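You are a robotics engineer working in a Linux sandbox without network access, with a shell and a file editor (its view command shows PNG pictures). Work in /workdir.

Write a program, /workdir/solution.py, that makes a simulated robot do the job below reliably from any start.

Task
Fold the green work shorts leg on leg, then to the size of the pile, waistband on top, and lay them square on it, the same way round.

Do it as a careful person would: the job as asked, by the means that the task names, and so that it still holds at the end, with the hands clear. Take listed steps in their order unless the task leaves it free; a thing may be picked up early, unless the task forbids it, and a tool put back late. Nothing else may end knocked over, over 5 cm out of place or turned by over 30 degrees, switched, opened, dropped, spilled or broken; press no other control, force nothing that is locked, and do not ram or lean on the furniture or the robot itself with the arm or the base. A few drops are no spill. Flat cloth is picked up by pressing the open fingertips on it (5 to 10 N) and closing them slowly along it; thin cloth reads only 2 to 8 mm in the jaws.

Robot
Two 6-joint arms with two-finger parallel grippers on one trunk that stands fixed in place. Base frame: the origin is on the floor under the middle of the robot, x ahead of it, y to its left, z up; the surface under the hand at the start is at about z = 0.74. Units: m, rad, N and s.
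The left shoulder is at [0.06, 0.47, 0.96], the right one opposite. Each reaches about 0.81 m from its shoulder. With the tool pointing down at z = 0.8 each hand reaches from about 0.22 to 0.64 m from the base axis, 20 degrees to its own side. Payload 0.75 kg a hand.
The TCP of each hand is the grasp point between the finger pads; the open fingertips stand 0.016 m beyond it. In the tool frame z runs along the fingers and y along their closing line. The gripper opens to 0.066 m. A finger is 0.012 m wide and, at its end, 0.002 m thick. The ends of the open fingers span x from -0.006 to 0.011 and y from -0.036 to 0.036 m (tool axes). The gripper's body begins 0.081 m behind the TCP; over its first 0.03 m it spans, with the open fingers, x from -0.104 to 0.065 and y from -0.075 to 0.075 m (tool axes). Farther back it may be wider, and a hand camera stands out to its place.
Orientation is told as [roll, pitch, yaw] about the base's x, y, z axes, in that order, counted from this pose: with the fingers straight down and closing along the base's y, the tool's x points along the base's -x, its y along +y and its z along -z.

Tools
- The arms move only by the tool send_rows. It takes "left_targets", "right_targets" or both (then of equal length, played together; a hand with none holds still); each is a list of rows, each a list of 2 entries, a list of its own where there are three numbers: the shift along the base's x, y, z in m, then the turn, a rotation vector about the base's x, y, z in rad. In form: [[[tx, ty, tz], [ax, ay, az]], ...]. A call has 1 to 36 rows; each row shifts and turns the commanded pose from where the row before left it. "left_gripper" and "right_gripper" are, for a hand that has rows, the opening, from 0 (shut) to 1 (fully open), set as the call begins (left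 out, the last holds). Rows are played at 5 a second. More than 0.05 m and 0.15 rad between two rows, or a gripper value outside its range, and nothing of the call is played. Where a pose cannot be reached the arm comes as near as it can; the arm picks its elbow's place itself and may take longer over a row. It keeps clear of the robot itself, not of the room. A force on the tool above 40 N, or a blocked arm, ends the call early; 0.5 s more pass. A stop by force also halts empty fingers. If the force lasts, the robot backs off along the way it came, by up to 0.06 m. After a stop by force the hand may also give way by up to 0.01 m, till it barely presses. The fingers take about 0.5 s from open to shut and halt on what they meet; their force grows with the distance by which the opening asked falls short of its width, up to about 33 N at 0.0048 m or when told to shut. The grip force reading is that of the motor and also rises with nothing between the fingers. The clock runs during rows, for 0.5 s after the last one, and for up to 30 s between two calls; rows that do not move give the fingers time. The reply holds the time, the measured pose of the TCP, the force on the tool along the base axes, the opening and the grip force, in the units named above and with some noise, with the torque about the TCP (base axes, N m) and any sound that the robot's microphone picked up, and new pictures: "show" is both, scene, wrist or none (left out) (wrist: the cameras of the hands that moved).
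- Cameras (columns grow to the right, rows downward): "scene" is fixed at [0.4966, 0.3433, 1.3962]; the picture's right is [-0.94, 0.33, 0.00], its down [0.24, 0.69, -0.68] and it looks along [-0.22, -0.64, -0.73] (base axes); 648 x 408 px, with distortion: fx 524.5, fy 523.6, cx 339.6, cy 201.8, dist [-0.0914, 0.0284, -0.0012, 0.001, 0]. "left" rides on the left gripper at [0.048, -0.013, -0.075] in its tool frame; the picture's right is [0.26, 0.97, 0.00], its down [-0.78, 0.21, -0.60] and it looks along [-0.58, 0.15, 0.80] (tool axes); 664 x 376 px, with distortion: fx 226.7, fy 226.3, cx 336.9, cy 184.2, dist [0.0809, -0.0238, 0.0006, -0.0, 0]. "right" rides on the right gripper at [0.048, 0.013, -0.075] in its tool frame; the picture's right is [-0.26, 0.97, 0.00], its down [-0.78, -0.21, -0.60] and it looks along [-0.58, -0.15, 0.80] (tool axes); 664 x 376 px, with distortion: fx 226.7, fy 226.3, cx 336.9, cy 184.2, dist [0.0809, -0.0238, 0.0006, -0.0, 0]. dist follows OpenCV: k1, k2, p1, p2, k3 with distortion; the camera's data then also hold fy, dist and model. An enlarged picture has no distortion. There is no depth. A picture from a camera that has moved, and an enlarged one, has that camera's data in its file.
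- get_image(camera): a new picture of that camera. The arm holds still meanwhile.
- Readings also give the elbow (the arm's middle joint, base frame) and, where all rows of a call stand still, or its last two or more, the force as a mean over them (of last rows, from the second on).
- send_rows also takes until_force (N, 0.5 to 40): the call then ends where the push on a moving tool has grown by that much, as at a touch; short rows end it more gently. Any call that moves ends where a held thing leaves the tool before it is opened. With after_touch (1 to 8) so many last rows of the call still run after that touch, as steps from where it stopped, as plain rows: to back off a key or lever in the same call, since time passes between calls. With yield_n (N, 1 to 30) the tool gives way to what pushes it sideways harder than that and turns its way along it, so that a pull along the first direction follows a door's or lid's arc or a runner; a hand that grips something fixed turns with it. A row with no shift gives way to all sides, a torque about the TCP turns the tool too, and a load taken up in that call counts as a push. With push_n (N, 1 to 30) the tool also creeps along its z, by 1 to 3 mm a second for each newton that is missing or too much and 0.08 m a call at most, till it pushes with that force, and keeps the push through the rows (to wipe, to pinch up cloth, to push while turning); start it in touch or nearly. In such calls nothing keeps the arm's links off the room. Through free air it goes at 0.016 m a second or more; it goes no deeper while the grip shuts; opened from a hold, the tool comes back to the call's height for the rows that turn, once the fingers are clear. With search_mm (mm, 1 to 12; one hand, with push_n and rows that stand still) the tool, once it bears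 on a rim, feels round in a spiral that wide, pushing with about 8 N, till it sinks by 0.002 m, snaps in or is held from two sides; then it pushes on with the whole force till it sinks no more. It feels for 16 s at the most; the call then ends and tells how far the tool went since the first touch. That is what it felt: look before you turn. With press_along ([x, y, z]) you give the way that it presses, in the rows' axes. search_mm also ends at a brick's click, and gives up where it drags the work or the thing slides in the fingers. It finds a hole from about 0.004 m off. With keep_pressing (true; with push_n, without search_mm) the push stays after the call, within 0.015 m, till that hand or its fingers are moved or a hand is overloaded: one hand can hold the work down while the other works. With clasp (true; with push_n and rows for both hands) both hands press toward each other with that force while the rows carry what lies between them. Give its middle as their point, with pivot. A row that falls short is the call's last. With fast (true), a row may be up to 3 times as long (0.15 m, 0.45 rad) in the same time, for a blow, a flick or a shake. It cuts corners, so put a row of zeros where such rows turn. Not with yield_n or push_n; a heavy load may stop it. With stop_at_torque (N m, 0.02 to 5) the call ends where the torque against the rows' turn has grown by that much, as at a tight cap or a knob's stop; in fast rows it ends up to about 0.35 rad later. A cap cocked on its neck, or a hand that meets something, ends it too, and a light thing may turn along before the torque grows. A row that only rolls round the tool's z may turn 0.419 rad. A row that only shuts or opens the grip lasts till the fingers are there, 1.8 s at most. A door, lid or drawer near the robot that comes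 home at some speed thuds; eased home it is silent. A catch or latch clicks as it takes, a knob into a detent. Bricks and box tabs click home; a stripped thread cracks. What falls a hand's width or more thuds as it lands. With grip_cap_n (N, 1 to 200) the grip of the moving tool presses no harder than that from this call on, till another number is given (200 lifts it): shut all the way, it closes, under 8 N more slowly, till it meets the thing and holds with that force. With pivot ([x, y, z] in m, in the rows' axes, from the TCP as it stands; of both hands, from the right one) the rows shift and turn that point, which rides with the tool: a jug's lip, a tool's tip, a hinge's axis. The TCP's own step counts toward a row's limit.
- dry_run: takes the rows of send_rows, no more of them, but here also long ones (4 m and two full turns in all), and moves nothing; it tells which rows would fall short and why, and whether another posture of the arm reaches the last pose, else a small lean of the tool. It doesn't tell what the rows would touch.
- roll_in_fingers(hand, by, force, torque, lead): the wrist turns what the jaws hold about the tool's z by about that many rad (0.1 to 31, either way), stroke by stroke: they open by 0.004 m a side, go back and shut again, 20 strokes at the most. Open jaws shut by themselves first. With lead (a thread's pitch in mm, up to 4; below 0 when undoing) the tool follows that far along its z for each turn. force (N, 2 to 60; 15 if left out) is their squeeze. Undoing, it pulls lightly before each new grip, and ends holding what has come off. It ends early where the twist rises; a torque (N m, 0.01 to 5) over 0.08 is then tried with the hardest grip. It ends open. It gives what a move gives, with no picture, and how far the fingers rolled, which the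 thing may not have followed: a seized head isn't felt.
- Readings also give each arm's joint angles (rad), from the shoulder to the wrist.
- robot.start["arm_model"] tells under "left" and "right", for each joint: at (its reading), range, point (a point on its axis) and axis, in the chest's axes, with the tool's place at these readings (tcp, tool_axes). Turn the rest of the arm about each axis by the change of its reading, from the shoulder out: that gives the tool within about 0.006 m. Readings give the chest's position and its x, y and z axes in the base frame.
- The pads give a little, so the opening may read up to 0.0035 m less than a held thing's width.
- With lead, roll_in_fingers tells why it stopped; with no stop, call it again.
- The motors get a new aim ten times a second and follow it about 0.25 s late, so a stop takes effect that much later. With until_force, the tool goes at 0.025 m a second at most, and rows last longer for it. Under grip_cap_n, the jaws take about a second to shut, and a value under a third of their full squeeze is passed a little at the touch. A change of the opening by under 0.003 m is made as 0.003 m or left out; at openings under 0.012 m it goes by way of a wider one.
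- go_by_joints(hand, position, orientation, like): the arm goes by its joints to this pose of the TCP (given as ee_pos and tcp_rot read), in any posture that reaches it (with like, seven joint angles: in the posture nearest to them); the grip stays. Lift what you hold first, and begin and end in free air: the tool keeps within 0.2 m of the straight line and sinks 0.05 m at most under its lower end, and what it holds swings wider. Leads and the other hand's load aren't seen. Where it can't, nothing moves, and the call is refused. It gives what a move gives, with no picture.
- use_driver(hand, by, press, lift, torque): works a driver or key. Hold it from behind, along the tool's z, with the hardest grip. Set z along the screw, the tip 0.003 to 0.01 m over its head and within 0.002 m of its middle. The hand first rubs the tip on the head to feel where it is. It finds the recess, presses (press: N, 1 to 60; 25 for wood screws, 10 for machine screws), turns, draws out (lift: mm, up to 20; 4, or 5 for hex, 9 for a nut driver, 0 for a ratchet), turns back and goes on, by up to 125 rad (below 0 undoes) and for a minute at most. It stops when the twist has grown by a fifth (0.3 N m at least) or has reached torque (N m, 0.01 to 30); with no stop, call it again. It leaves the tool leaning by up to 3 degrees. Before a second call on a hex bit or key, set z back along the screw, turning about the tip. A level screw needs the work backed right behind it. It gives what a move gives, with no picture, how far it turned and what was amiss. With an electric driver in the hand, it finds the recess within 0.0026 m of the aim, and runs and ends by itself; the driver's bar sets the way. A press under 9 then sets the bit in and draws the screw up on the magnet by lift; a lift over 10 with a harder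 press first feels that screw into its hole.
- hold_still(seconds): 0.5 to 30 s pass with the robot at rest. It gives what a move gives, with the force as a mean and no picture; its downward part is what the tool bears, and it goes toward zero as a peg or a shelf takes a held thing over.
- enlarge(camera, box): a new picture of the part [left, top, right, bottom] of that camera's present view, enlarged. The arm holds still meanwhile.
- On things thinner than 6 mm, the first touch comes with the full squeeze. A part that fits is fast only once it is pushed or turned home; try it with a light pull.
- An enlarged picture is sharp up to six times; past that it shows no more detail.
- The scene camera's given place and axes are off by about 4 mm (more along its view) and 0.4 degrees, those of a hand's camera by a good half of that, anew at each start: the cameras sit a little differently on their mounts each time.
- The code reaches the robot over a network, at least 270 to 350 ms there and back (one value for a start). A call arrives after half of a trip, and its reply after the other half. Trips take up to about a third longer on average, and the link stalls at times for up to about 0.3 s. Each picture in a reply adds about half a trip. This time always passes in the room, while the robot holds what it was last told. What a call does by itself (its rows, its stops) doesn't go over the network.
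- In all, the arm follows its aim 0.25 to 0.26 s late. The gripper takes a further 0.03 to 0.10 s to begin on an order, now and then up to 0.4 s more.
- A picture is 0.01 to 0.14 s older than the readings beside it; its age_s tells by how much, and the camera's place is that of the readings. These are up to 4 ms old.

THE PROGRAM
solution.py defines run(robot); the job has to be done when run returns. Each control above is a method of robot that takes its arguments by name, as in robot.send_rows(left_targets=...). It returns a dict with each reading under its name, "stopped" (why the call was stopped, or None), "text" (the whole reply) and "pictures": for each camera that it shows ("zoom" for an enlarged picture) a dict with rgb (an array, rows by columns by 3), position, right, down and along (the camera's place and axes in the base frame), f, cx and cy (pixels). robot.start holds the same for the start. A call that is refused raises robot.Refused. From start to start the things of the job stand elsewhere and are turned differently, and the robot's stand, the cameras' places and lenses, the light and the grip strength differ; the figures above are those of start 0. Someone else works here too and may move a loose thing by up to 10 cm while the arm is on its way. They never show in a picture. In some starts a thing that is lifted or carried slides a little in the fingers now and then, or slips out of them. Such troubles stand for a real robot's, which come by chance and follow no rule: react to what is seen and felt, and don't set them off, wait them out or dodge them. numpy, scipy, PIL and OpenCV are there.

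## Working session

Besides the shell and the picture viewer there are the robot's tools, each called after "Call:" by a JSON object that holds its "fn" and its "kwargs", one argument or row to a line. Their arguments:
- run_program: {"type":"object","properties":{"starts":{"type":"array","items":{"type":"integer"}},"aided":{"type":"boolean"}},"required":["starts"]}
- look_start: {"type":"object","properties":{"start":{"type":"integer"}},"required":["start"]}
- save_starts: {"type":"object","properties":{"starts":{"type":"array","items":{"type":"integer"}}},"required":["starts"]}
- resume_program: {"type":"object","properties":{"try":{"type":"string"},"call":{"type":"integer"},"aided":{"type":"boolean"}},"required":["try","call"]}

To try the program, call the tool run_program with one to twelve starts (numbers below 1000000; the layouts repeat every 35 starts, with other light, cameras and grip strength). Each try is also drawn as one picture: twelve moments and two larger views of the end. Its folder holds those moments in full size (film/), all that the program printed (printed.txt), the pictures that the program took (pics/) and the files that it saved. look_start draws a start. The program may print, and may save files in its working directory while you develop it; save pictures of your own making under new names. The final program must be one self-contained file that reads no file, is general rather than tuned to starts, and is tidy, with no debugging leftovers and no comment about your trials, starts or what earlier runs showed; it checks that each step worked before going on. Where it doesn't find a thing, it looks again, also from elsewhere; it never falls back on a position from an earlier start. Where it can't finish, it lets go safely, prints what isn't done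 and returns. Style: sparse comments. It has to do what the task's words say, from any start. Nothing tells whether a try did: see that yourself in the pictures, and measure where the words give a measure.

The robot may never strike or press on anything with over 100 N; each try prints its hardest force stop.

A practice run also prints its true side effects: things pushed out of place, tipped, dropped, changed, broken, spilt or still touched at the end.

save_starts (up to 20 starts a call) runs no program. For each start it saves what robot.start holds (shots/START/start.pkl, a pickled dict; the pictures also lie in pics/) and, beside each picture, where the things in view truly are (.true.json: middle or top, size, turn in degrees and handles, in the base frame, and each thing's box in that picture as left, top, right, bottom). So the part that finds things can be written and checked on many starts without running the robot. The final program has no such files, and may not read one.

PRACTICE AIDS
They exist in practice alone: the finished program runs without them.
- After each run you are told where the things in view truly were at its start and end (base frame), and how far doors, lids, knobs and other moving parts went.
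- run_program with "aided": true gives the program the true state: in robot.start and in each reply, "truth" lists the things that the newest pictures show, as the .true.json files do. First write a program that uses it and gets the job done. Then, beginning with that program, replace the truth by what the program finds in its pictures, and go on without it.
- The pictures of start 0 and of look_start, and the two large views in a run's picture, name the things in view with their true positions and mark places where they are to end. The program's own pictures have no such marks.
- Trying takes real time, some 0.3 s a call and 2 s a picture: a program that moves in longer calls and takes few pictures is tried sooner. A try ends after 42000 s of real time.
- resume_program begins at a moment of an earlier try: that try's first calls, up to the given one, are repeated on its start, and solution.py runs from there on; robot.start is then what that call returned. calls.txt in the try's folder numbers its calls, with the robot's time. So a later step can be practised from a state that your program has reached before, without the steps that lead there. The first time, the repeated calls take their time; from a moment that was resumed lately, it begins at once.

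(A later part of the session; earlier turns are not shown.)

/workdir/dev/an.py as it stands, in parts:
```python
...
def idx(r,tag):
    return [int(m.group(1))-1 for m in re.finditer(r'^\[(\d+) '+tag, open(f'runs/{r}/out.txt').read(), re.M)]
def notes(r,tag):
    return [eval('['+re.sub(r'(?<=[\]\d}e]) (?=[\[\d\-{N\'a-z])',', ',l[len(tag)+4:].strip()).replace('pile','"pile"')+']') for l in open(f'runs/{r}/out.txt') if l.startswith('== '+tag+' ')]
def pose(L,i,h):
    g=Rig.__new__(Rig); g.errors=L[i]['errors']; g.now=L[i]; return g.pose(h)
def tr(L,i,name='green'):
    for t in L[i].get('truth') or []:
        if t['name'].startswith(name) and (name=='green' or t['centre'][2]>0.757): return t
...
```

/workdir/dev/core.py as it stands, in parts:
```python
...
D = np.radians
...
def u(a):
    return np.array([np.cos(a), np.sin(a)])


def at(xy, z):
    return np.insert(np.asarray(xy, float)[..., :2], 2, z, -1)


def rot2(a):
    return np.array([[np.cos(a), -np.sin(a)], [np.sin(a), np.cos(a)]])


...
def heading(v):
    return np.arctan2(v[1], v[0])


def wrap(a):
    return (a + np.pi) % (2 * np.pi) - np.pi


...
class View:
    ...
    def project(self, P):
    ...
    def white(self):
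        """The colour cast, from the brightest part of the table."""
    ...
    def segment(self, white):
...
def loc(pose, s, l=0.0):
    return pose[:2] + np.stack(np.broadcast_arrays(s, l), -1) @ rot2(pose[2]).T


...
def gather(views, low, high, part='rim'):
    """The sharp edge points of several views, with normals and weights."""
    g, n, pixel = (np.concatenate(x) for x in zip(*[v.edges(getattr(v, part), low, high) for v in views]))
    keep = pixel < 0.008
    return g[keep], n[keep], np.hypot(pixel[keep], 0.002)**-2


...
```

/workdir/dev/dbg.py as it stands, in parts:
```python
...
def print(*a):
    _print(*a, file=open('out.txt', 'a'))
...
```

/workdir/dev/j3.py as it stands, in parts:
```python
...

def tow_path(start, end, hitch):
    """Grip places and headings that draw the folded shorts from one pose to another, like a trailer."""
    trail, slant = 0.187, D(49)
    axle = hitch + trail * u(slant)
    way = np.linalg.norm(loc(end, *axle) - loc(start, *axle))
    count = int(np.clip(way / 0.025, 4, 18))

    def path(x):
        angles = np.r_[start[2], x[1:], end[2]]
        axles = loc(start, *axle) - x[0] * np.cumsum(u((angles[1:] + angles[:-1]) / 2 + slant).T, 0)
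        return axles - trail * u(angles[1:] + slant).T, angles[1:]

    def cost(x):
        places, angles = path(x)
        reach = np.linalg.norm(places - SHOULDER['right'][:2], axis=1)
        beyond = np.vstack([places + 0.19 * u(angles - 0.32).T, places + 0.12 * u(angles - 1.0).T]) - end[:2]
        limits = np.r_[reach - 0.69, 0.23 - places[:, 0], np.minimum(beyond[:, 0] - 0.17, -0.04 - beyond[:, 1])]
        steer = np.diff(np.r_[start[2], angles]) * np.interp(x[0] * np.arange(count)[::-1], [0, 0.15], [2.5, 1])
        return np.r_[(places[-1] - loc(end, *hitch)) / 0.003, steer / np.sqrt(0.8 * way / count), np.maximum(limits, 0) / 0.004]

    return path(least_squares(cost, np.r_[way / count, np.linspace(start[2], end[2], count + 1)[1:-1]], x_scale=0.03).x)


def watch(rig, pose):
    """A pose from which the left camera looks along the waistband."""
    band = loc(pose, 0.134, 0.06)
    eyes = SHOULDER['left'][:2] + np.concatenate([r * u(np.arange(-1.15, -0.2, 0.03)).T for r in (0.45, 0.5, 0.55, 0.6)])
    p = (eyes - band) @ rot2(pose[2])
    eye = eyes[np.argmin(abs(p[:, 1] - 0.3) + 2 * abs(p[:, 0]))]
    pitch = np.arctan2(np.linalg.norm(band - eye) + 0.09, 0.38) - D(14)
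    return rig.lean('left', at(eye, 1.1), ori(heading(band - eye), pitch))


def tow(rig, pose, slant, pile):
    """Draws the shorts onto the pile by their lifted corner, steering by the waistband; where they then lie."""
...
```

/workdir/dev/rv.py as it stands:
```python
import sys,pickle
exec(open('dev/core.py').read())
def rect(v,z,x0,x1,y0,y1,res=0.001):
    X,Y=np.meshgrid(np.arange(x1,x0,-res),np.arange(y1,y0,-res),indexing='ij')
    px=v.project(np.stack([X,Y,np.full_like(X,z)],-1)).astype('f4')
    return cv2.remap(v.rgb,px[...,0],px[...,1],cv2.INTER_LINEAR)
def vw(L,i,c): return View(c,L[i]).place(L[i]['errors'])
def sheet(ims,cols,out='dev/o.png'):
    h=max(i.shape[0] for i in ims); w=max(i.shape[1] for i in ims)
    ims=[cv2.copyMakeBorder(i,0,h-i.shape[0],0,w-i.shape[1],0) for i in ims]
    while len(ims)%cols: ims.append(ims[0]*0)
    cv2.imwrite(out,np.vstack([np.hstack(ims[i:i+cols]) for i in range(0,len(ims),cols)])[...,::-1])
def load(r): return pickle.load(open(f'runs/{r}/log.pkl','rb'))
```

```bash
cd /workdir; cat /tmp/h2.py; grep -E "^\[" runs/021_start2/out.txt | sed 's/ t=.*//' | tr '\n' ' '; python3 /tmp/h2.py 021_2 29s 30s 33l 33r 34l 35l
```

```text
exec(open('dev/an.py').read())
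r=sys.argv[1].replace('_','_start'); L=load(r); ims=[]
def br(im): return np.clip(im*(170/np.percentile(im[...,1],85)),0,255).astype('u1')
for a in sys.argv[2:]:
    k=int(a[:-1]); c={'s':'scene','l':'left','r':'right'}[a[-1]]
    if c in L[k-1]['pictures']:
        im=cv2.resize(br(L[k-1]['pictures'][c]['rgb']),None,fx=0.7,fy=0.7,interpolation=cv2.INTER_AREA); cv2.putText(im,a,(5,20),0,0.6,(255,255,0),2); ims.append(im)
sheet(ims,3)
[1 look<survey] [2 look<survey] [3 hover<stroke] [4 press<stroke] [5 stroke<slide] [6 rise<stroke] [7 hover<stroke] [8 press<stroke] [9 stroke<slide] [10 rise<stroke] [11 look<find_spread] [12 hover<stroke] [13 press<stroke] [14 stroke<close_legs] [15 rise<stroke] [16 take_hems<fold_legs] [17 hover<take_hems] [18 hover<take_hems] [19 press<pinch] [20 stay<pinch] [21 stay<pinch] [22 stay<pinch] [23 stay<pinch] [24 take_hems<fold_legs] [25 take_hems<fold_legs] [26 hover<hang_and_lay] [27 press<pinch] [28 stay<pinch] [29 stay<pinch] [30 stay<pinch] [31 stay<pinch] [32 play<lift] [33 play<lay] [34 stay<release] [35 rise<release] [36 look<find_halved] [37 look<find_halved] [38 look<find_halved] [39 tuck_legs<fold_across] [40 hover<tuck_legs] [41 press<pinch] [42 pinch<grasp] [43 stay<pinch] [44 stay<pinch] [45 stay<pinch] [46 stay<pinch] [47 play<lift] [48 play<lay] [49 stay<release] [50 rise<release] [51 look<lay_on_pile] [52 look<lay_on_pile] [53 tow<lay_on_pile] [54 tow<lay_on_pile] [55 tow<lay_on_pile] [56 tow<lay_on_pile] [57 tow<lay_on_pile] [58 stay<release] [59 rise<release] [60 look<look_down] [61 look<look_down] 
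```

View /workdir/dev/o.png

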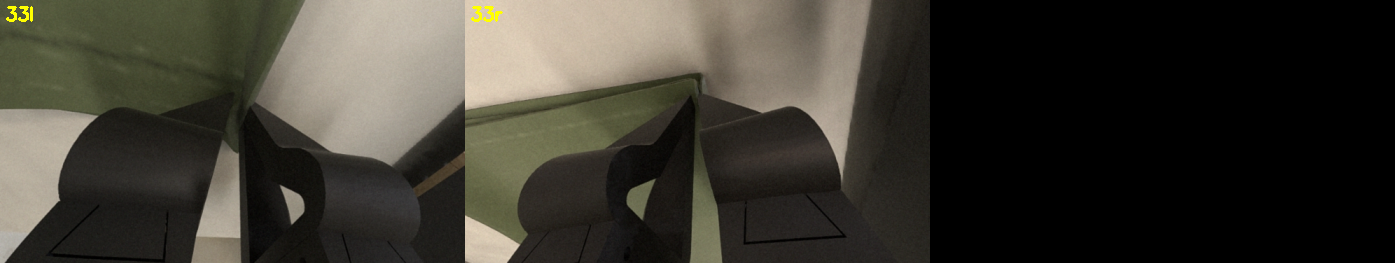

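```bash
cd /workdir; sed -i 's/fx=0.7,fy=0.7/fx=1,fy=1/; s/sheet(ims,3)/sheet(ims,2)/' /tmp/h2.py; python3 /tmp/h2.py 021_2 32s 33s 36s 38l 47s 48s 51s 52l
```

```text
(no output)
```

View /workdir/dev/o.png

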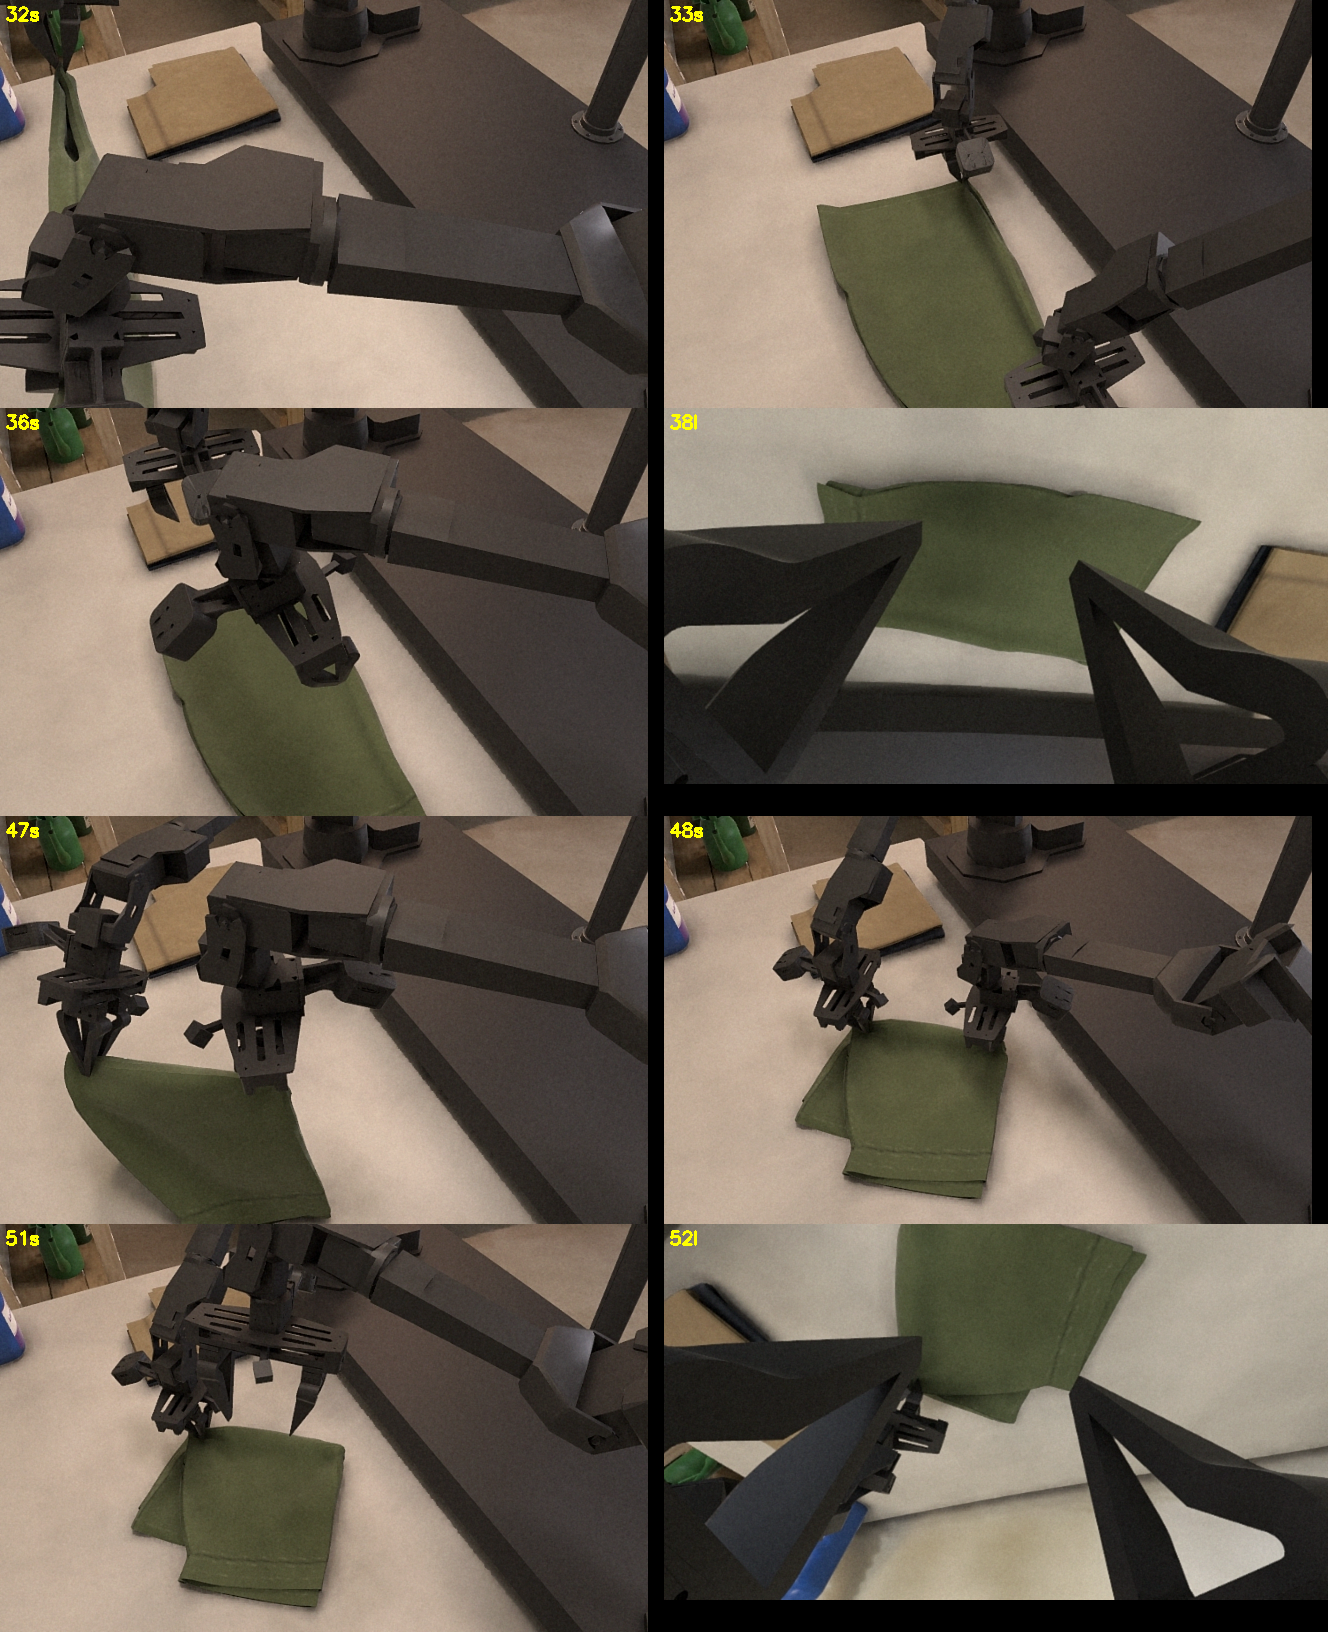

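```bash
cd /workdir; cat > /tmp/k6.py <<'E'
exec(open('dev/an.py').read())
import glob
mm=lambda x:np.round(1000*np.array(x)).astype(int).tolist()
dg=lambda x:np.round(np.degrees(wrap(np.array(x))),1).tolist()
ims=[]
for b in sys.argv[1:]:
  rows=[]
  for d in sorted(glob.glob(f'runs/{b}_start*'),key=lambda d:int(d.split('start')[1])):
    r=d[5:]
    L=load(r); NN=pickle.load(open(d+'/notes.pkl','rb'))
    N={a[0]:(i,a) for i,a in NN}
    if 'end' not in N: continue
    ip=N['package'][0]-1; pk=np.array(N['package'][1][1]); sl=N['package'][1][3]
    fit=np.array([a[2] for i,a in NN if a[0]=='find' and a[1]=='folded shorts'][0])
    lay=[i for i in idx(r,'play<lay') if i<ip][-1]
    l,rr=pose(L,lay,'left')[0],pose(L,lay,'right')[0]; bar=heading(l-rr)-np.pi/2
    def wb(t): return heading(np.array(t['neck'][:2])-np.mean(t['own_corners'][2:],0)[:2])-np.pi/2
    P=[tr(L,i,'folded') for i in range(len(L)) if tr(L,i,'folded')][-1]; tp=D(P['yaw']+90)
    t0,t1=tr(L,ip),tr(L,len(L)-1)
    tip0=pose(L,ip,'right')[0]; ie=idx(r,'tow<lay')[-1]; tip1=pose(L,ie,'right')[0]
    n0=heading(np.array(t0['neck'])-tip0); n1=heading(np.array(t1['neck'])-tip1)
    row=[fit[2]-bar,pk[2]-bar,sl,wb(t0)-bar,n0-bar,wb(t1)-tp,n1-tp,D(N['end'][1][2]),tp]
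    q=(tip1[:2]-P['centre'][:2])@rot2(tp)
    print(r,'fit,pk,slant,wb,neck | wb,neck,end,pile',dg(row),'hitch',mm(N['tow'][1][1]),'tip',mm(q),'reach',mm([np.linalg.norm((np.array(t0['neck'])-tip0)[:2]),np.linalg.norm((np.array(t1['neck'])-tip1)[:2])]),[None if a[5] is None else round(np.degrees(a[5][1])) for i,a in NN if a[0]=='tow']); rows.append(row)
  print('mean',dg(np.mean(rows,0)),'sd',dg(np.std(rows,0)))
E
python3 /tmp/k6.py 019 021 | sed 's/fit,pk,slant,wb,neck | wb,neck,end,pile//'
```

```text
019_start0  [3.7, 3.4, 0.6, 1.0, 45.3, -3.1, 41.3, -2.7, -10.0] hitch [-117, -93] tip [-106, -95] reach [335, 335] [-7, None, None, None, None]
019_start5  [2.4, 2.7, -0.6, -1.8, 43.9, -4.9, 41.3, -1.7, 20.0] hitch [-115, -90] tip [-106, -95] reach [331, 337] [1, -6, 0, 0, -2]
019_start15  [1.7, 2.1, 1.8, 0.7, 45.7, -2.9, 41.8, -2.9, 4.0] hitch [-114, -93] tip [-104, -90] reach [342, 335] [0, -6, -1, None, None]
019_start22  [2.5, 2.2, -0.0, -0.9, 43.2, -2.3, 41.6, -0.4, 26.0] hitch [-110, -93] tip [-105, -97] reach [338, 331] [4, -5, 0, 0, 1]
019_start23  [5.6, 4.6, 1.9, 4.5, 47.7, 3.2, 47.1, 2.0, -10.0] hitch [-115, -93] tip [-104, -101] reach [332, 335] [-1, -4, None, None, None]
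019_start24  [3.0, 2.3, 1.6, 1.3, 44.8, -0.4, 43.2, 0.4, 2.0] hitch [-111, -91] tip [-114, -90] reach [343, 340] [-2, -2, 0, 2, None]
019_start25  [5.3, 4.4, 4.4, 5.9, 48.8, 4.0, 47.4, 2.6, 7.0] hitch [-115, -94] tip [-104, -99] reach [352, 352] [-1, -4, -2, None, None]
019_start27  [2.2, 1.4, 1.0, 1.0, 45.3, -0.4, 44.9, -0.9, 4.0] hitch [-106, -94] tip [-100, -103] reach [332, 338] [2, -5, 0, 0, None]
019_start29  [3.5, 3.5, 2.5, 2.9, 46.8, 3.4, 47.9, 3.0, 17.0] hitch [-117, -87] tip [-102, -96] reach [335, 338] [4, -2, -3, None, None]
019_start30  [4.8, 2.9, 1.8, 4.4, 46.9, -1.7, 41.3, -0.3, 11.0] hitch [-106, -94] tip [-107, -96] reach [344, 350] [-2, -6, 2, 1, 0]
019_start32  [2.2, 2.7, 4.2, 3.4, 45.0, 0.4, 43.2, 0.4, -3.0] hitch [-119, -92] tip [-110, -99] reach [342, 346] [-1, -6, None, None, None]
mean [3.4, 2.9, 1.8, 2.0, 45.8, -0.4, 43.7, -0.1, 6.2] sd [1.3, 0.9, 1.5, 2.3, 1.6, 2.8, 2.5, 1.9, 11.1]
021_start2  [7.3, 6.1, 1.9, 4.9, 47.7, 3.7, 47.7, 4.2, 1.0] hitch [-122, -97] tip [-118, -103] reach [343, 348] [3, -1, -2, None, None]
021_start4  [4.0, 4.4, 0.1, 1.7, 45.5, 1.1, 43.3, 2.3, 3.0] hitch [-117, -96] tip [-118, -94] reach [342, 335] [5, -3, -1, None, None]
021_start8  [2.6, 2.4, -0.5, -0.0, 43.7, -3.2, 40.9, -2.4, -18.0] hitch [-116, -96] tip [-115, -97] reach [341, 335] [-5, None, None, None, None]
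021_start10  [7.4, 5.1, 1.0, 4.9, 48.9, 2.1, 46.8, 2.4, 17.0] hitch [-112, -96] tip [-107, -98] reach [338, 342] [-1, -6, -2, 0, None]
021_start12  [4.4, 3.4, 1.7, 3.9, 46.6, 4.4, 48.1, 3.8, 9.0] hitch [-113, -97] tip [-110, -96] reach [339, 340] [4, -3, -2, None, None]
021_start13  [5.3, 4.1, 2.2, 3.8, 47.8, -1.9, 42.7, -2.4, -7.0] hitch [-116, -100] tip [-117, -101] reach [339, 340] [-3, None, None, None, None]
021_start16  [7.6, 7.3, 0.3, 5.7, 48.8, 0.5, 43.8, 1.0, 22.0] hitch [-126, -92] tip [-132, -89] reach [347, 350] [6, 1, 0, 4, None]
021_start19  [1.4, 0.3, 0.1, -2.1, 43.6, -7.9, 37.7, -4.7, -8.0] hitch [-105, -104] tip [-106, -108] reach [337, 337] [None, None, None, None, None]
021_start26  [2.7, 2.3, 2.2, 3.3, 47.3, -1.6, 45.8, 0.3, 0.0] hitch [-98, -86] tip [-91, -92] reach [343, 314] [-10, -11, 2, -3, None]
021_start31  [0.4, -1.7, 4.1, 0.8, 45.8, -6.2, 39.4, -5.2, -16.0] hitch [-100, -111] tip [-104, -105] reach [345, 347] [None, None, None, None, None]
021_start33  [2.0, 1.1, -0.4, -0.1, 45.1, -1.0, 44.0, -0.4, 10.0] hitch [-112, -99] tip [-115, -91] reach [336, 331] [5, -4, 1, 2, None]
021_start34  [3.4, 3.6, 0.4, 1.2, 46.0, 0.9, 45.6, 1.1, 9.0] hitch [-114, -100] tip [-116, -105] reach [342, 341] [0, -4, 1, None, None]
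mean [4.0, 3.2, 1.1, 2.3, 46.4, -0.8, 43.8, 0.0, 1.8] sd [2.3, 2.4, 1.3, 2.3, 1.7, 3.6, 3.1, 3.0, 11.9]
```

```bash
cd /workdir; cat > /tmp/k7.py <<'E'
exec(open('dev/an.py').read())
ims=[]
def br(im): return np.clip(im*(170/np.percentile(im[...,1],85)),0,255).astype('u1')
for r in sys.argv[1:]:
    r=r.replace('_','_start'); L=load(r); ii=idx(r,'tow<lay')
    for i,c in ((ii[0],'left'),(ii[2],'left'),(ii[2],'right')):
        v=vw(L,i,c); im=br(v.rgb).copy()
        g,n,w=gather([v],0.765,0.765)
        for p in v.project(at(g,0.765)): cv2.circle(im,tuple(int(x) for x in p),1,(255,0,0),-1)
        im=cv2.resize(im,None,fx=0.75,fy=0.75,interpolation=cv2.INTER_AREA); cv2.putText(im,r[4:]+' '+str(i+1),(5,20),0,0.6,(255,255,0),2); ims.append(im)
sheet(ims,3)
E
python3 /tmp/k7.py 021_31 021_19 021_8 021_13 021_2
```

```text
Traceback (most recent call last):
  File "/tmp/k7.py", line 8, in <module>
    g,n,w=gather([v],0.765,0.765)
          ~~~~~~^^^^^^^^^^^^^^^^^
  File "<string>", line 288, in gather
AttributeError: 'View' object has no attribute 'rim'
```

View /workdir/dev/o.png

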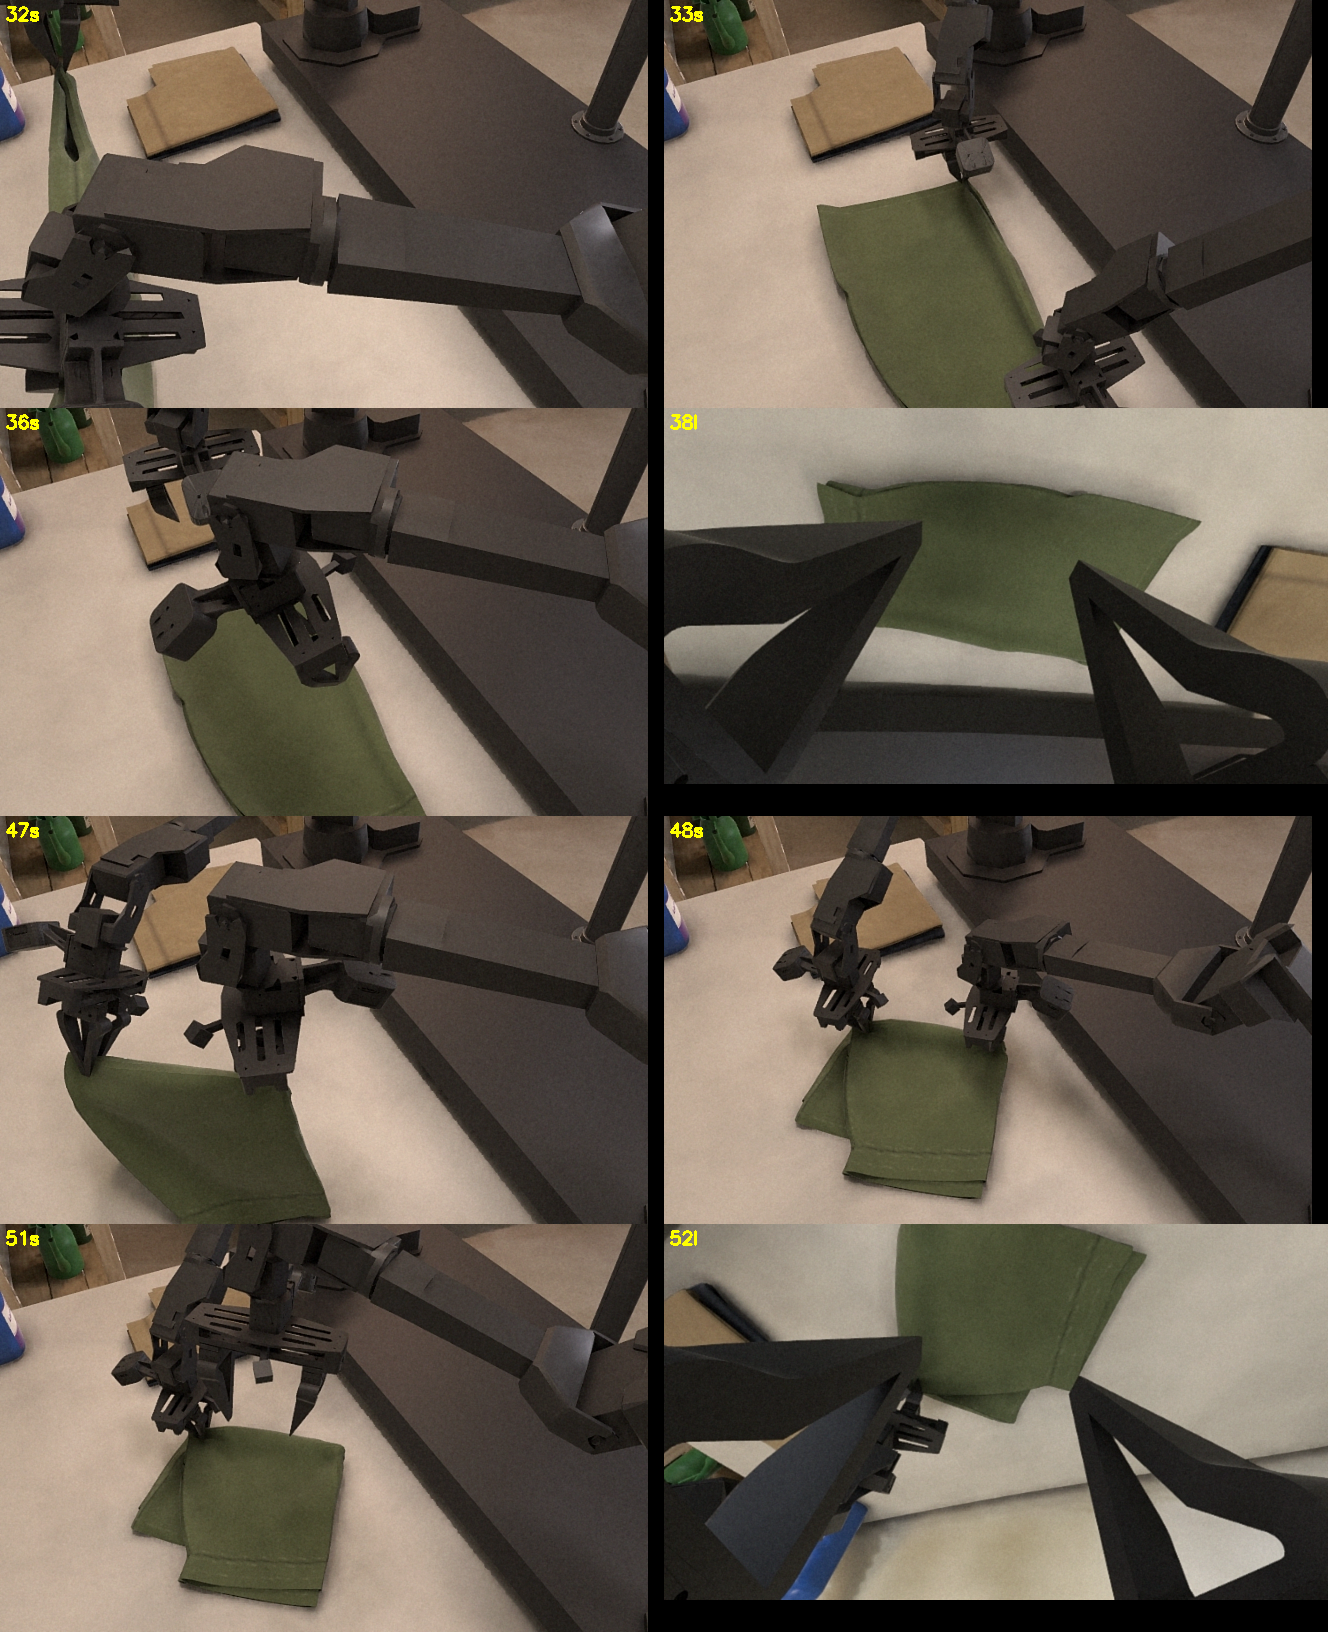

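```bash
cd /workdir; cat dev/rv.py; sed -i "s/v=vw(L,i,c); im/v=vw(L,i,c); v.segment(vw(L,0,c).white()); im/" /tmp/k7.py; python3 /tmp/k7.py 021_31 021_19 021_8 021_13 021_2
```

```text
import sys,pickle
exec(open('dev/core.py').read())
def rect(v,z,x0,x1,y0,y1,res=0.001):
    X,Y=np.meshgrid(np.arange(x1,x0,-res),np.arange(y1,y0,-res),indexing='ij')
    px=v.project(np.stack([X,Y,np.full_like(X,z)],-1)).astype('f4')
    return cv2.remap(v.rgb,px[...,0],px[...,1],cv2.INTER_LINEAR)
def vw(L,i,c): return View(c,L[i]).place(L[i]['errors'])
def sheet(ims,cols,out='dev/o.png'):
    h=max(i.shape[0] for i in ims); w=max(i.shape[1] for i in ims)
    ims=[cv2.copyMakeBorder(i,0,h-i.shape[0],0,w-i.shape[1],0) for i in ims]
    while len(ims)%cols: ims.append(ims[0]*0)
    cv2.imwrite(out,np.vstack([np.hstack(ims[i:i+cols]) for i in range(0,len(ims),cols)])[...,::-1])
def load(r): return pickle.load(open(f'runs/{r}/log.pkl','rb'))
```

View /workdir/dev/o.png

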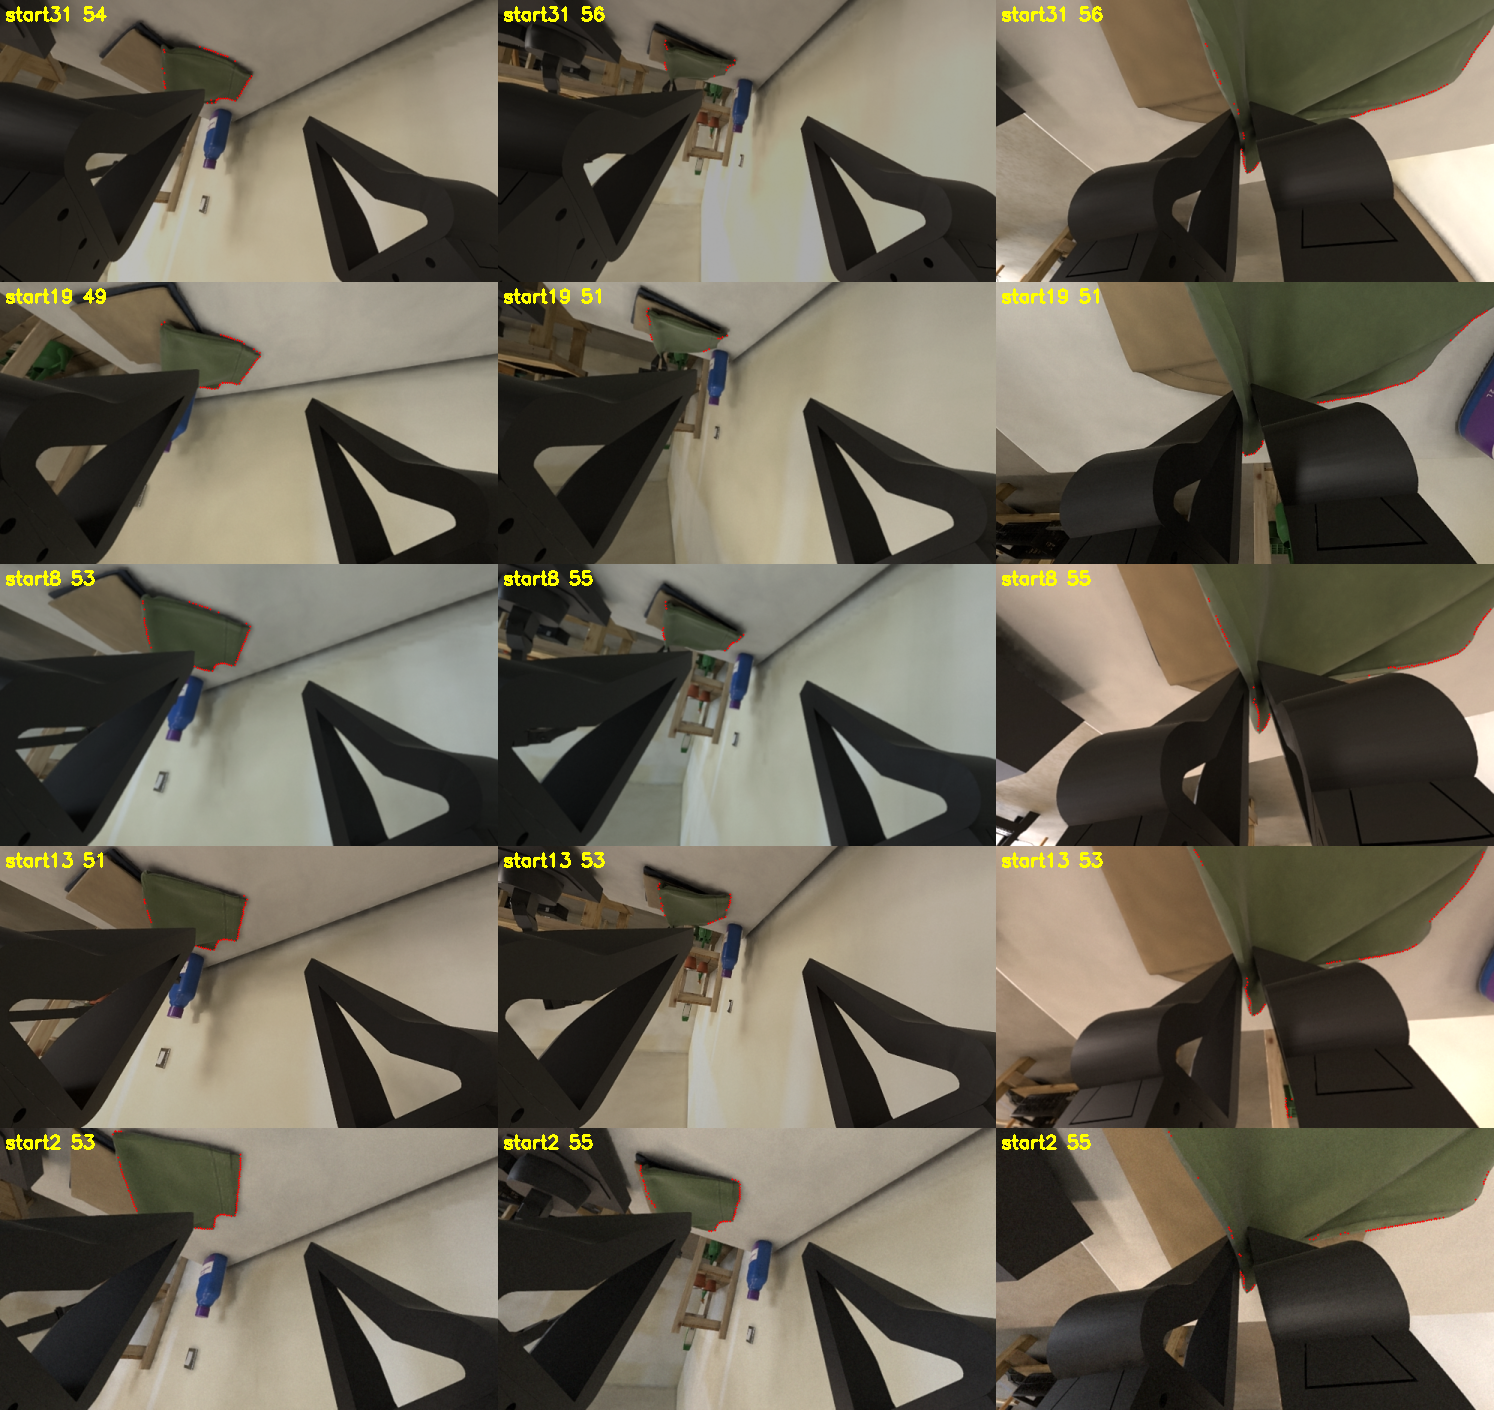

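```bash
cd /workdir; cat > /tmp/k8.py <<'E'
exec(open('dev/an.py').read())
import glob
mm=lambda x:np.round(1000*np.array(x)).astype(int).tolist()
dg=lambda x:np.round(np.degrees(wrap(np.array(x))),1).tolist()
DATA=[]
for b in sys.argv[1:]:
  for d in sorted(glob.glob(f'runs/{b}_start*'),key=lambda d:int(d.split('start')[1])):
    r=d[5:]
    L=load(r); NN=pickle.load(open(d+'/notes.pkl','rb'))
    N={a[0]:(i,a) for i,a in NN}
    if 'end' not in N or idx(r,'hover<take_corner'): continue
    ip=N['package'][0]-1; pk=np.array(N['package'][1][1]); sl=N['package'][1][3]
    t0=tr(L,ip); tip0=pose(L,ip,'right')[0]
    pts=lambda t:np.array([t['neck'],np.mean(t['own_corners'][2:],0),t['own_corners'][0],t['own_corners'][1],t['centre']])
    b0=np.array([heading(q-tip0) for q in pts(t0)])
    st=[];out=[]
    for i,a in NN:
        if a[0]!='tow': continue
        t=tr(L,i-1); tip=pose(L,i-1,'right')[0]
        if t is None: out.append(None); continue
        b1=np.array([heading(q-tip) for q in pts(t)])
        true=pk[2]+wrap(b1-b0)
        out.append([*np.round(np.degrees(true[[0,4]]-D(a[4]))).astype(int).tolist(),None if a[5] is None else round(np.degrees(a[5][1]))])
        st.append(dict(i=i-1,tip=tip,true=true,model=D(a[4]),band=a[5],t=t))
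    print(r,round(np.degrees(N['halved'][1][5][2])),out)
    DATA.append(dict(r=r,pk=pk,slant=sl,pile=np.array(N['halved'][1][5]),tip0=tip0,st=st,hitch=np.array(N['tow'][1][1]),t0=t0))
pickle.dump(DATA,open('/tmp/tow.pkl','wb'))
E
python3 /tmp/k8.py 019 021
```

```text
019_start0 -10 [[-3, -3, -7], [-2, 0, None], [2, 1, None], [1, 0, None], [1, 1, None]]
019_start5 20 [[4, 4, 1], [-2, -2, -6], [3, 3, 0], [3, 3, 0], [2, 2, -2]]
019_start15 3 [[2, 3, 0], [-2, -2, -6], [2, 2, -1], [1, 2, None], [0, 1, None]]
019_start22 25 [[5, 5, 4], [-2, -1, -5], [3, 3, 0], [3, 3, 0], [3, 4, 1]]
019_start23 -10 [[2, 3, -1], [0, 1, -4], [7, 7, None], [8, 8, None], [5, 6, None]]
019_start24 0 [[0, 1, -2], [1, 1, -2], [3, 4, 0], [4, 4, 2], [4, 4, None]]
019_start25 6 [[0, 1, -1], [-1, 0, -4], [3, 4, -2], [6, 6, None], [5, 5, None]]
019_start27 4 [[3, 4, 2], [-1, 0, -5], [3, 4, 0], [2, 4, 0], [3, 4, None]]
019_start29 17 [[6, 7, 4], [1, 2, -2], [4, 5, -3], [7, 8, None], [7, 8, None]]
019_start30 9 [[-1, 0, -2], [-4, -3, -6], [3, 3, 2], [1, 1, 1], [0, 1, 0]]
019_start32 -3 [[0, 1, -1], [-3, -2, -6], [3, 4, None], [3, 4, None], [3, 4, None]]
021_start2 1 [[6, 7, 3], [3, 4, -1], [4, 5, -2], [7, 8, None], [8, 9, None]]
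021_start4 2 [[6, 6, 5], [0, -1, -3], [3, 1, -1], [4, 3, None], [4, 3, None]]
021_start8 -19 [[-5, -4, -5], [-3, -2, None], [1, 1, None], [2, 2, None], [2, 3, None]]
021_start10 17 [[-1, 1, -1], [-3, -2, -6], [3, 3, -2], [5, 6, 0], [5, 6, None]]
021_start12 9 [[6, 6, 4], [0, 1, -3], [4, 5, -2], [6, 7, None], [7, 8, None]]
021_start13 -7 [[-1, 0, -3], [-3, -3, None], [-1, -1, None], [1, 1, None], [1, 1, None]]
021_start16 21 [[7, 7, 6], [4, 4, 1], [4, 4, 0], [6, 6, 4], [5, 5, None]]
021_start19 -8 [[-13, -11, None], [-11, -11, None], [-7, -6, None], [-6, -5, None], [-4, -4, None]]
021_start31 -17 [[-10, -9, None], [-8, -7, None], [-7, -7, None], [-7, -6, None], [-6, -6, None]]
021_start33 9 [[4, 5, 5], [-2, -1, -4], [2, 3, 1], [2, 3, 2], [2, 3, None]]
021_start34 9 [[1, 1, 0], [-1, 0, -4], [4, 5, 1], [5, 5, None], [5, 5, None]]
```

```bash
cd /workdir; cat > /tmp/k9.py <<'E'
exec(open('dev/an.py').read())
mm=lambda x:np.round(1000*np.array(x)).astype(int).tolist()
DATA=pickle.load(open('/tmp/tow.pkl','rb'))
for d in DATA:
    L=load(d['r']); W={c:vw(L,0,c).white() for c in ('left','right')}
    out=[]
    for s in d['st']:
        for c in ('left','right'):
            v=vw(L,s['i'],c).segment(W[c]); 
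            s[c]=dict(o=v.o,A=v.A,rim=v.rim,tan=v.tan_rim)
        v=s['left']; ray=v['rim'][0]@v['A'].T
        g=v['o'][:2]+ray[:,:2]*((0.77-v['o'][2])/np.minimum(ray[:,2],-1e-3))[:,None]
        neck=np.array(s['t']['neck']); near=np.linalg.norm(g-s['t']['centre'][:2],axis=1)<0.3
        b=wrap(np.arctan2(ray[near,1],ray[near,0])-heading(neck-v['o']))
        rng=np.linalg.norm((neck-v['o'])[:2])
        out.append((mm(np.sort(b)[-2]*rng), mm(np.linalg.norm((neck-s['tip'])[:2])-np.linalg.norm((d['t0']['neck']-d['tip0'])[:2]))))
    print(d['r'],round(np.degrees(d['pile'][2])),out)
pickle.dump(DATA,open('/tmp/tow2.pkl','wb'))
E
python3 /tmp/k9.py
```

```text
019_start0 -10 [(-6, -12), (-19, -23), (-41, -14), (-79, -5), (-73, 0)]
019_start5 20 [(10, -12), (10, -11), (10, -10), (12, -1), (9, 5)]
019_start15 3 [(4, -18), (-2, -20), (1, -18), (1, -9), (1, -7)]
019_start22 25 [(0, -14), (-4, -18), (-1, -19), (0, -11), (0, -7)]
019_start23 -10 [(11, -14), (8, -17), (17, -14), (5, -5), (6, 2)]
019_start24 0 [(-4, -14), (1, -24), (8, -21), (7, -7), (5, -3)]
019_start25 6 [(-6, -10), (-6, -18), (5, -16), (8, -6), (8, 1)]
019_start27 4 [(11, -12), (4, -10), (9, -8), (6, 3), (8, 6)]
019_start29 17 [(27, -11), (7, -13), (11, -10), (27, 1), (20, 3)]
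019_start30 9 [(-3, -15), (-3, -14), (0, -11), (-1, -2), (-2, 5)]
019_start32 -3 [(1, -9), (3, -13), (5, -8), (-1, 3), (4, 4)]
021_start2 1 [(23, -16), (15, -15), (20, -11), (26, 2), (27, 5)]
021_start4 2 [(17, -25), (3, -23), (10, -22), (12, -9), (15, -8)]
021_start8 -19 [(3, -17), (4, -26), (1, -15), (-13, -9), (-13, -6)]
021_start10 17 [(6, -10), (4, -9), (6, -10), (12, 1), (13, 4)]
021_start12 9 [(16, -15), (0, -18), (7, -16), (9, -4), (12, 0)]
021_start13 -7 [(9, -13), (7, -21), (9, -20), (-3, -4), (-9, 0)]
021_start16 21 [(30, -20), (14, -15), (16, -12), (22, -6), (13, 3)]
021_start19 -8 [(7, -15), (3, -13), (-18, -9), (-16, -4), (-8, 0)]
021_start31 -17 [(-8, -14), (-11, -18), (-16, -6), (-26, 0), (-24, 2)]
021_start33 9 [(25, -20), (16, -22), (23, -20), (21, -9), (15, -5)]
021_start34 9 [(7, -13), (7, -24), (11, -18), (14, -4), (14, 0)]
```

```bash
cd /workdir; cat > /tmp/m1.py <<'E'
exec(open('dev/an.py').read())
src=open('dev/j3.py').read(); exec(src[src.index('def tow_path'):src.index('def watch')])
DATA=pickle.load(open('/tmp/tow2.pkl','rb'))
for d in DATA:
    LEAD=(0.009,-0.005,D(-1.5)) if d['r'].startswith('019') else (0.002,-0.002,D(-1.5))
    pile=d['pile']; goal=np.r_[loc(pile,*LEAD[:2]),pile[2]+LEAD[2]]; pose=d['pk']; hitch=d['hitch']; prev=d['tip0']
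    for rest,s in zip((0.25,0.15,0.09,0.045,0.0),d['st']):
        places,angles=tow_path(pose,goal,hitch)
        ahead=np.r_[np.cumsum(np.linalg.norm(np.diff(places[::-1],axis=0),axis=1))[::-1],0]
        last=np.argmin(abs(ahead-rest))
        P=at(places,np.interp(ahead,[0,0.12],[0.797,0.84]))[:last+1]
        k=np.linspace(0,1,len(P)+1)[1:,None]
        P=np.vstack([prev,P+k*(s['tip']-P[-1])]); s['path']=P; prev=s['tip']
        angle=angles[last]
        if abs(angle-s['model'])>0.01: print('diff',d['r'],rest,angle,s['model'])
        if s['band'] is not None and abs(s['band'][1])<0.25: angle+=0.75*s['band'][1]
        pose=np.r_[s['tip'][:2]-rot2(angle)@hitch,angle]
pickle.dump(DATA,open('/tmp/tow3.pkl','wb'))
import matplotlib; matplotlib.use('Agg')
E
python3 /tmp/m1.py 2>&1 | tail -5; cat > /tmp/m2.py <<'E'
exec(open('dev/an.py').read())
DATA=pickle.load(open('/tmp/tow3.pkl','rb'))
def sim(P,a,par,pile):
    for p,q in zip(P,P[1:]):
        n=max(1,int(np.linalg.norm(q-p)/0.005))
        for j in range(n):
            x=p+(q-p)*(j+.5)/n; dlt=(q-p)[:2]/n
            trail,sl=par(x,a,pile)
            a-=dlt@u(a+sl+np.pi/2)/trail
    return a
def res(x,model,cum=True):
    out=[]
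    for d in DATA:
        a=d['pk'][2]; row=[]
        for k,s in enumerate(d['st']):
            a=sim(s['path'],a,lambda p,aa,pile:model(x,k,p,aa,d),d['pile'])
            t=(s['true'][0]+s['true'][4])/2
            row.append(np.degrees(t-a))
            if not cum: a=t
        out.append(row)
    return np.array(out)
models={'const':(lambda x,k,p,a,d:(x[0],x[1]),[0.187,D(49)]),
 'hitch':(lambda x,k,p,a,d:(x[0],x[1]+heading(-d['hitch'])-D(40)),[0.187,D(49)]),
 'phase':(lambda x,k,p,a,d:(x[2*min(k,2)],x[2*min(k,2)+1]+heading(-d['hitch'])-D(40)),[0.187,D(49)]*3)}
if __name__=='__main__':
  print('now',res([0.187,D(49)],models['const'][0]).mean(0),res([0.187,D(49)],models['const'][0]).std(0))
  for n,(m,x0) in models.items():
    r=least_squares(lambda x:res(x,m).ravel(),x0,x_scale=0.01,diff_step=1e-3)
    R=res(r.x,m); print(n,r.x[::2],np.degrees(r.x[1::2]),'mean',R.mean(0),'sd',R.std(0),'steps',res(r.x,m,False).std(0))
  for d,x in zip(DATA,R): print(d['r'],d['pile'].round(2),x.round(1))
E
python3 /tmp/m2.py
```

```text
Traceback (most recent call last):
  File "/tmp/m1.py", line 19, in <module>
    import matplotlib; matplotlib.use('Agg')
    ^^^^^^^^^^^^^^^^^
ModuleNotFoundError: No module named 'matplotlib'
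now [ 1.113 -1.502  0.252  1.167  1.364] [5.135 4.025 3.269 3.449 3.258]
const [0.143] [41.095] mean [-1.245 -1.83   1.294  1.559  0.251] sd [4.384 3.193 2.323 2.877 2.636] steps [4.384 2.353 1.602 1.428 1.27 ]
hitch [0.163] [44.359] mean [-0.397 -1.934  0.571  1.201  0.66 ] sd [3.602 2.854 1.775 2.397 2.496] steps [3.602 2.116 1.012 1.155 0.968]
phase [0.131 0.166 0.18 ] [40.796 47.895 43.672] mean [ 0.18  -0.482  0.282  0.352 -0.263] sd [3.158 2.709 1.998 2.389 2.424] steps [3.158 2.002 0.727 0.946 0.657]
019_start0 [ 0.52 -0.63 -0.18] [-0.3 -3.7 -1.8 -2.8 -3.2]
019_start5 [ 0.48 -0.52  0.34] [-2.3 -4.3 -3.  -4.1 -5. ]
019_start15 [ 0.39 -0.55  0.06] [ 1.4 -2.6 -2.6 -3.9 -4.9]
019_start22 [ 0.5  -0.49  0.43] [ 0.  -1.8 -0.8 -0.8 -1.2]
019_start23 [ 0.35 -0.56 -0.17] [-0.4 -1.5  1.2  1.8  0.4]
019_start24 [ 0.46 -0.44  0.01] [0.3 1.6 1.9 2.2 2.4]
019_start25 [ 0.49 -0.45  0.11] [-2.4 -0.4  0.5  0.8  0.1]
019_start27 [ 0.38 -0.54  0.06] [4.3 2.1 2.6 2.1 1.3]
019_start29 [ 0.45 -0.5   0.29] [ 0.1 -1.  -0.6 -0.3 -1.8]
019_start30 [ 0.42 -0.46  0.16] [-2.3 -3.8 -2.  -2.2 -2.8]
019_start32 [ 0.46 -0.51 -0.06] [-1.6 -3.6 -2.6 -3.1 -3.7]
021_start2 [ 0.36 -0.54  0.01] [5.  4.6 3.4 4.1 3.2]
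021_start4 [ 0.37 -0.57  0.03] [ 4.5  1.4  0.7  0.6 -0.6]
021_start8 [ 0.45 -0.53 -0.32] [-2.4 -4.  -1.4 -1.1 -1.1]
021_start10 [ 0.55 -0.41  0.29] [-4.2 -2.2 -0.8  0.4  0. ]
021_start12 [ 0.44 -0.49  0.15] [3.4 3.1 2.8 4.  3.1]
021_start13 [ 0.47 -0.55 -0.13] [ 1.8 -0.8  0.6  0.6  0. ]
021_start16 [ 0.39 -0.47  0.36] [2.1 2.8 1.5 1.5 1.3]
021_start19 [ 0.61 -0.43 -0.14] [-8.6 -3.1 -0.8 -0.1  0.1]
021_start31 [ 0.44 -0.55 -0.29] [1.7 3.2 2.8 2.3 2.4]
021_start33 [ 0.36 -0.43  0.17] [3.9 1.5 1.5 1.9 1.6]
021_start34 [ 0.5  -0.48  0.15] [0.  1.9 3.2 3.8 2.6]
```

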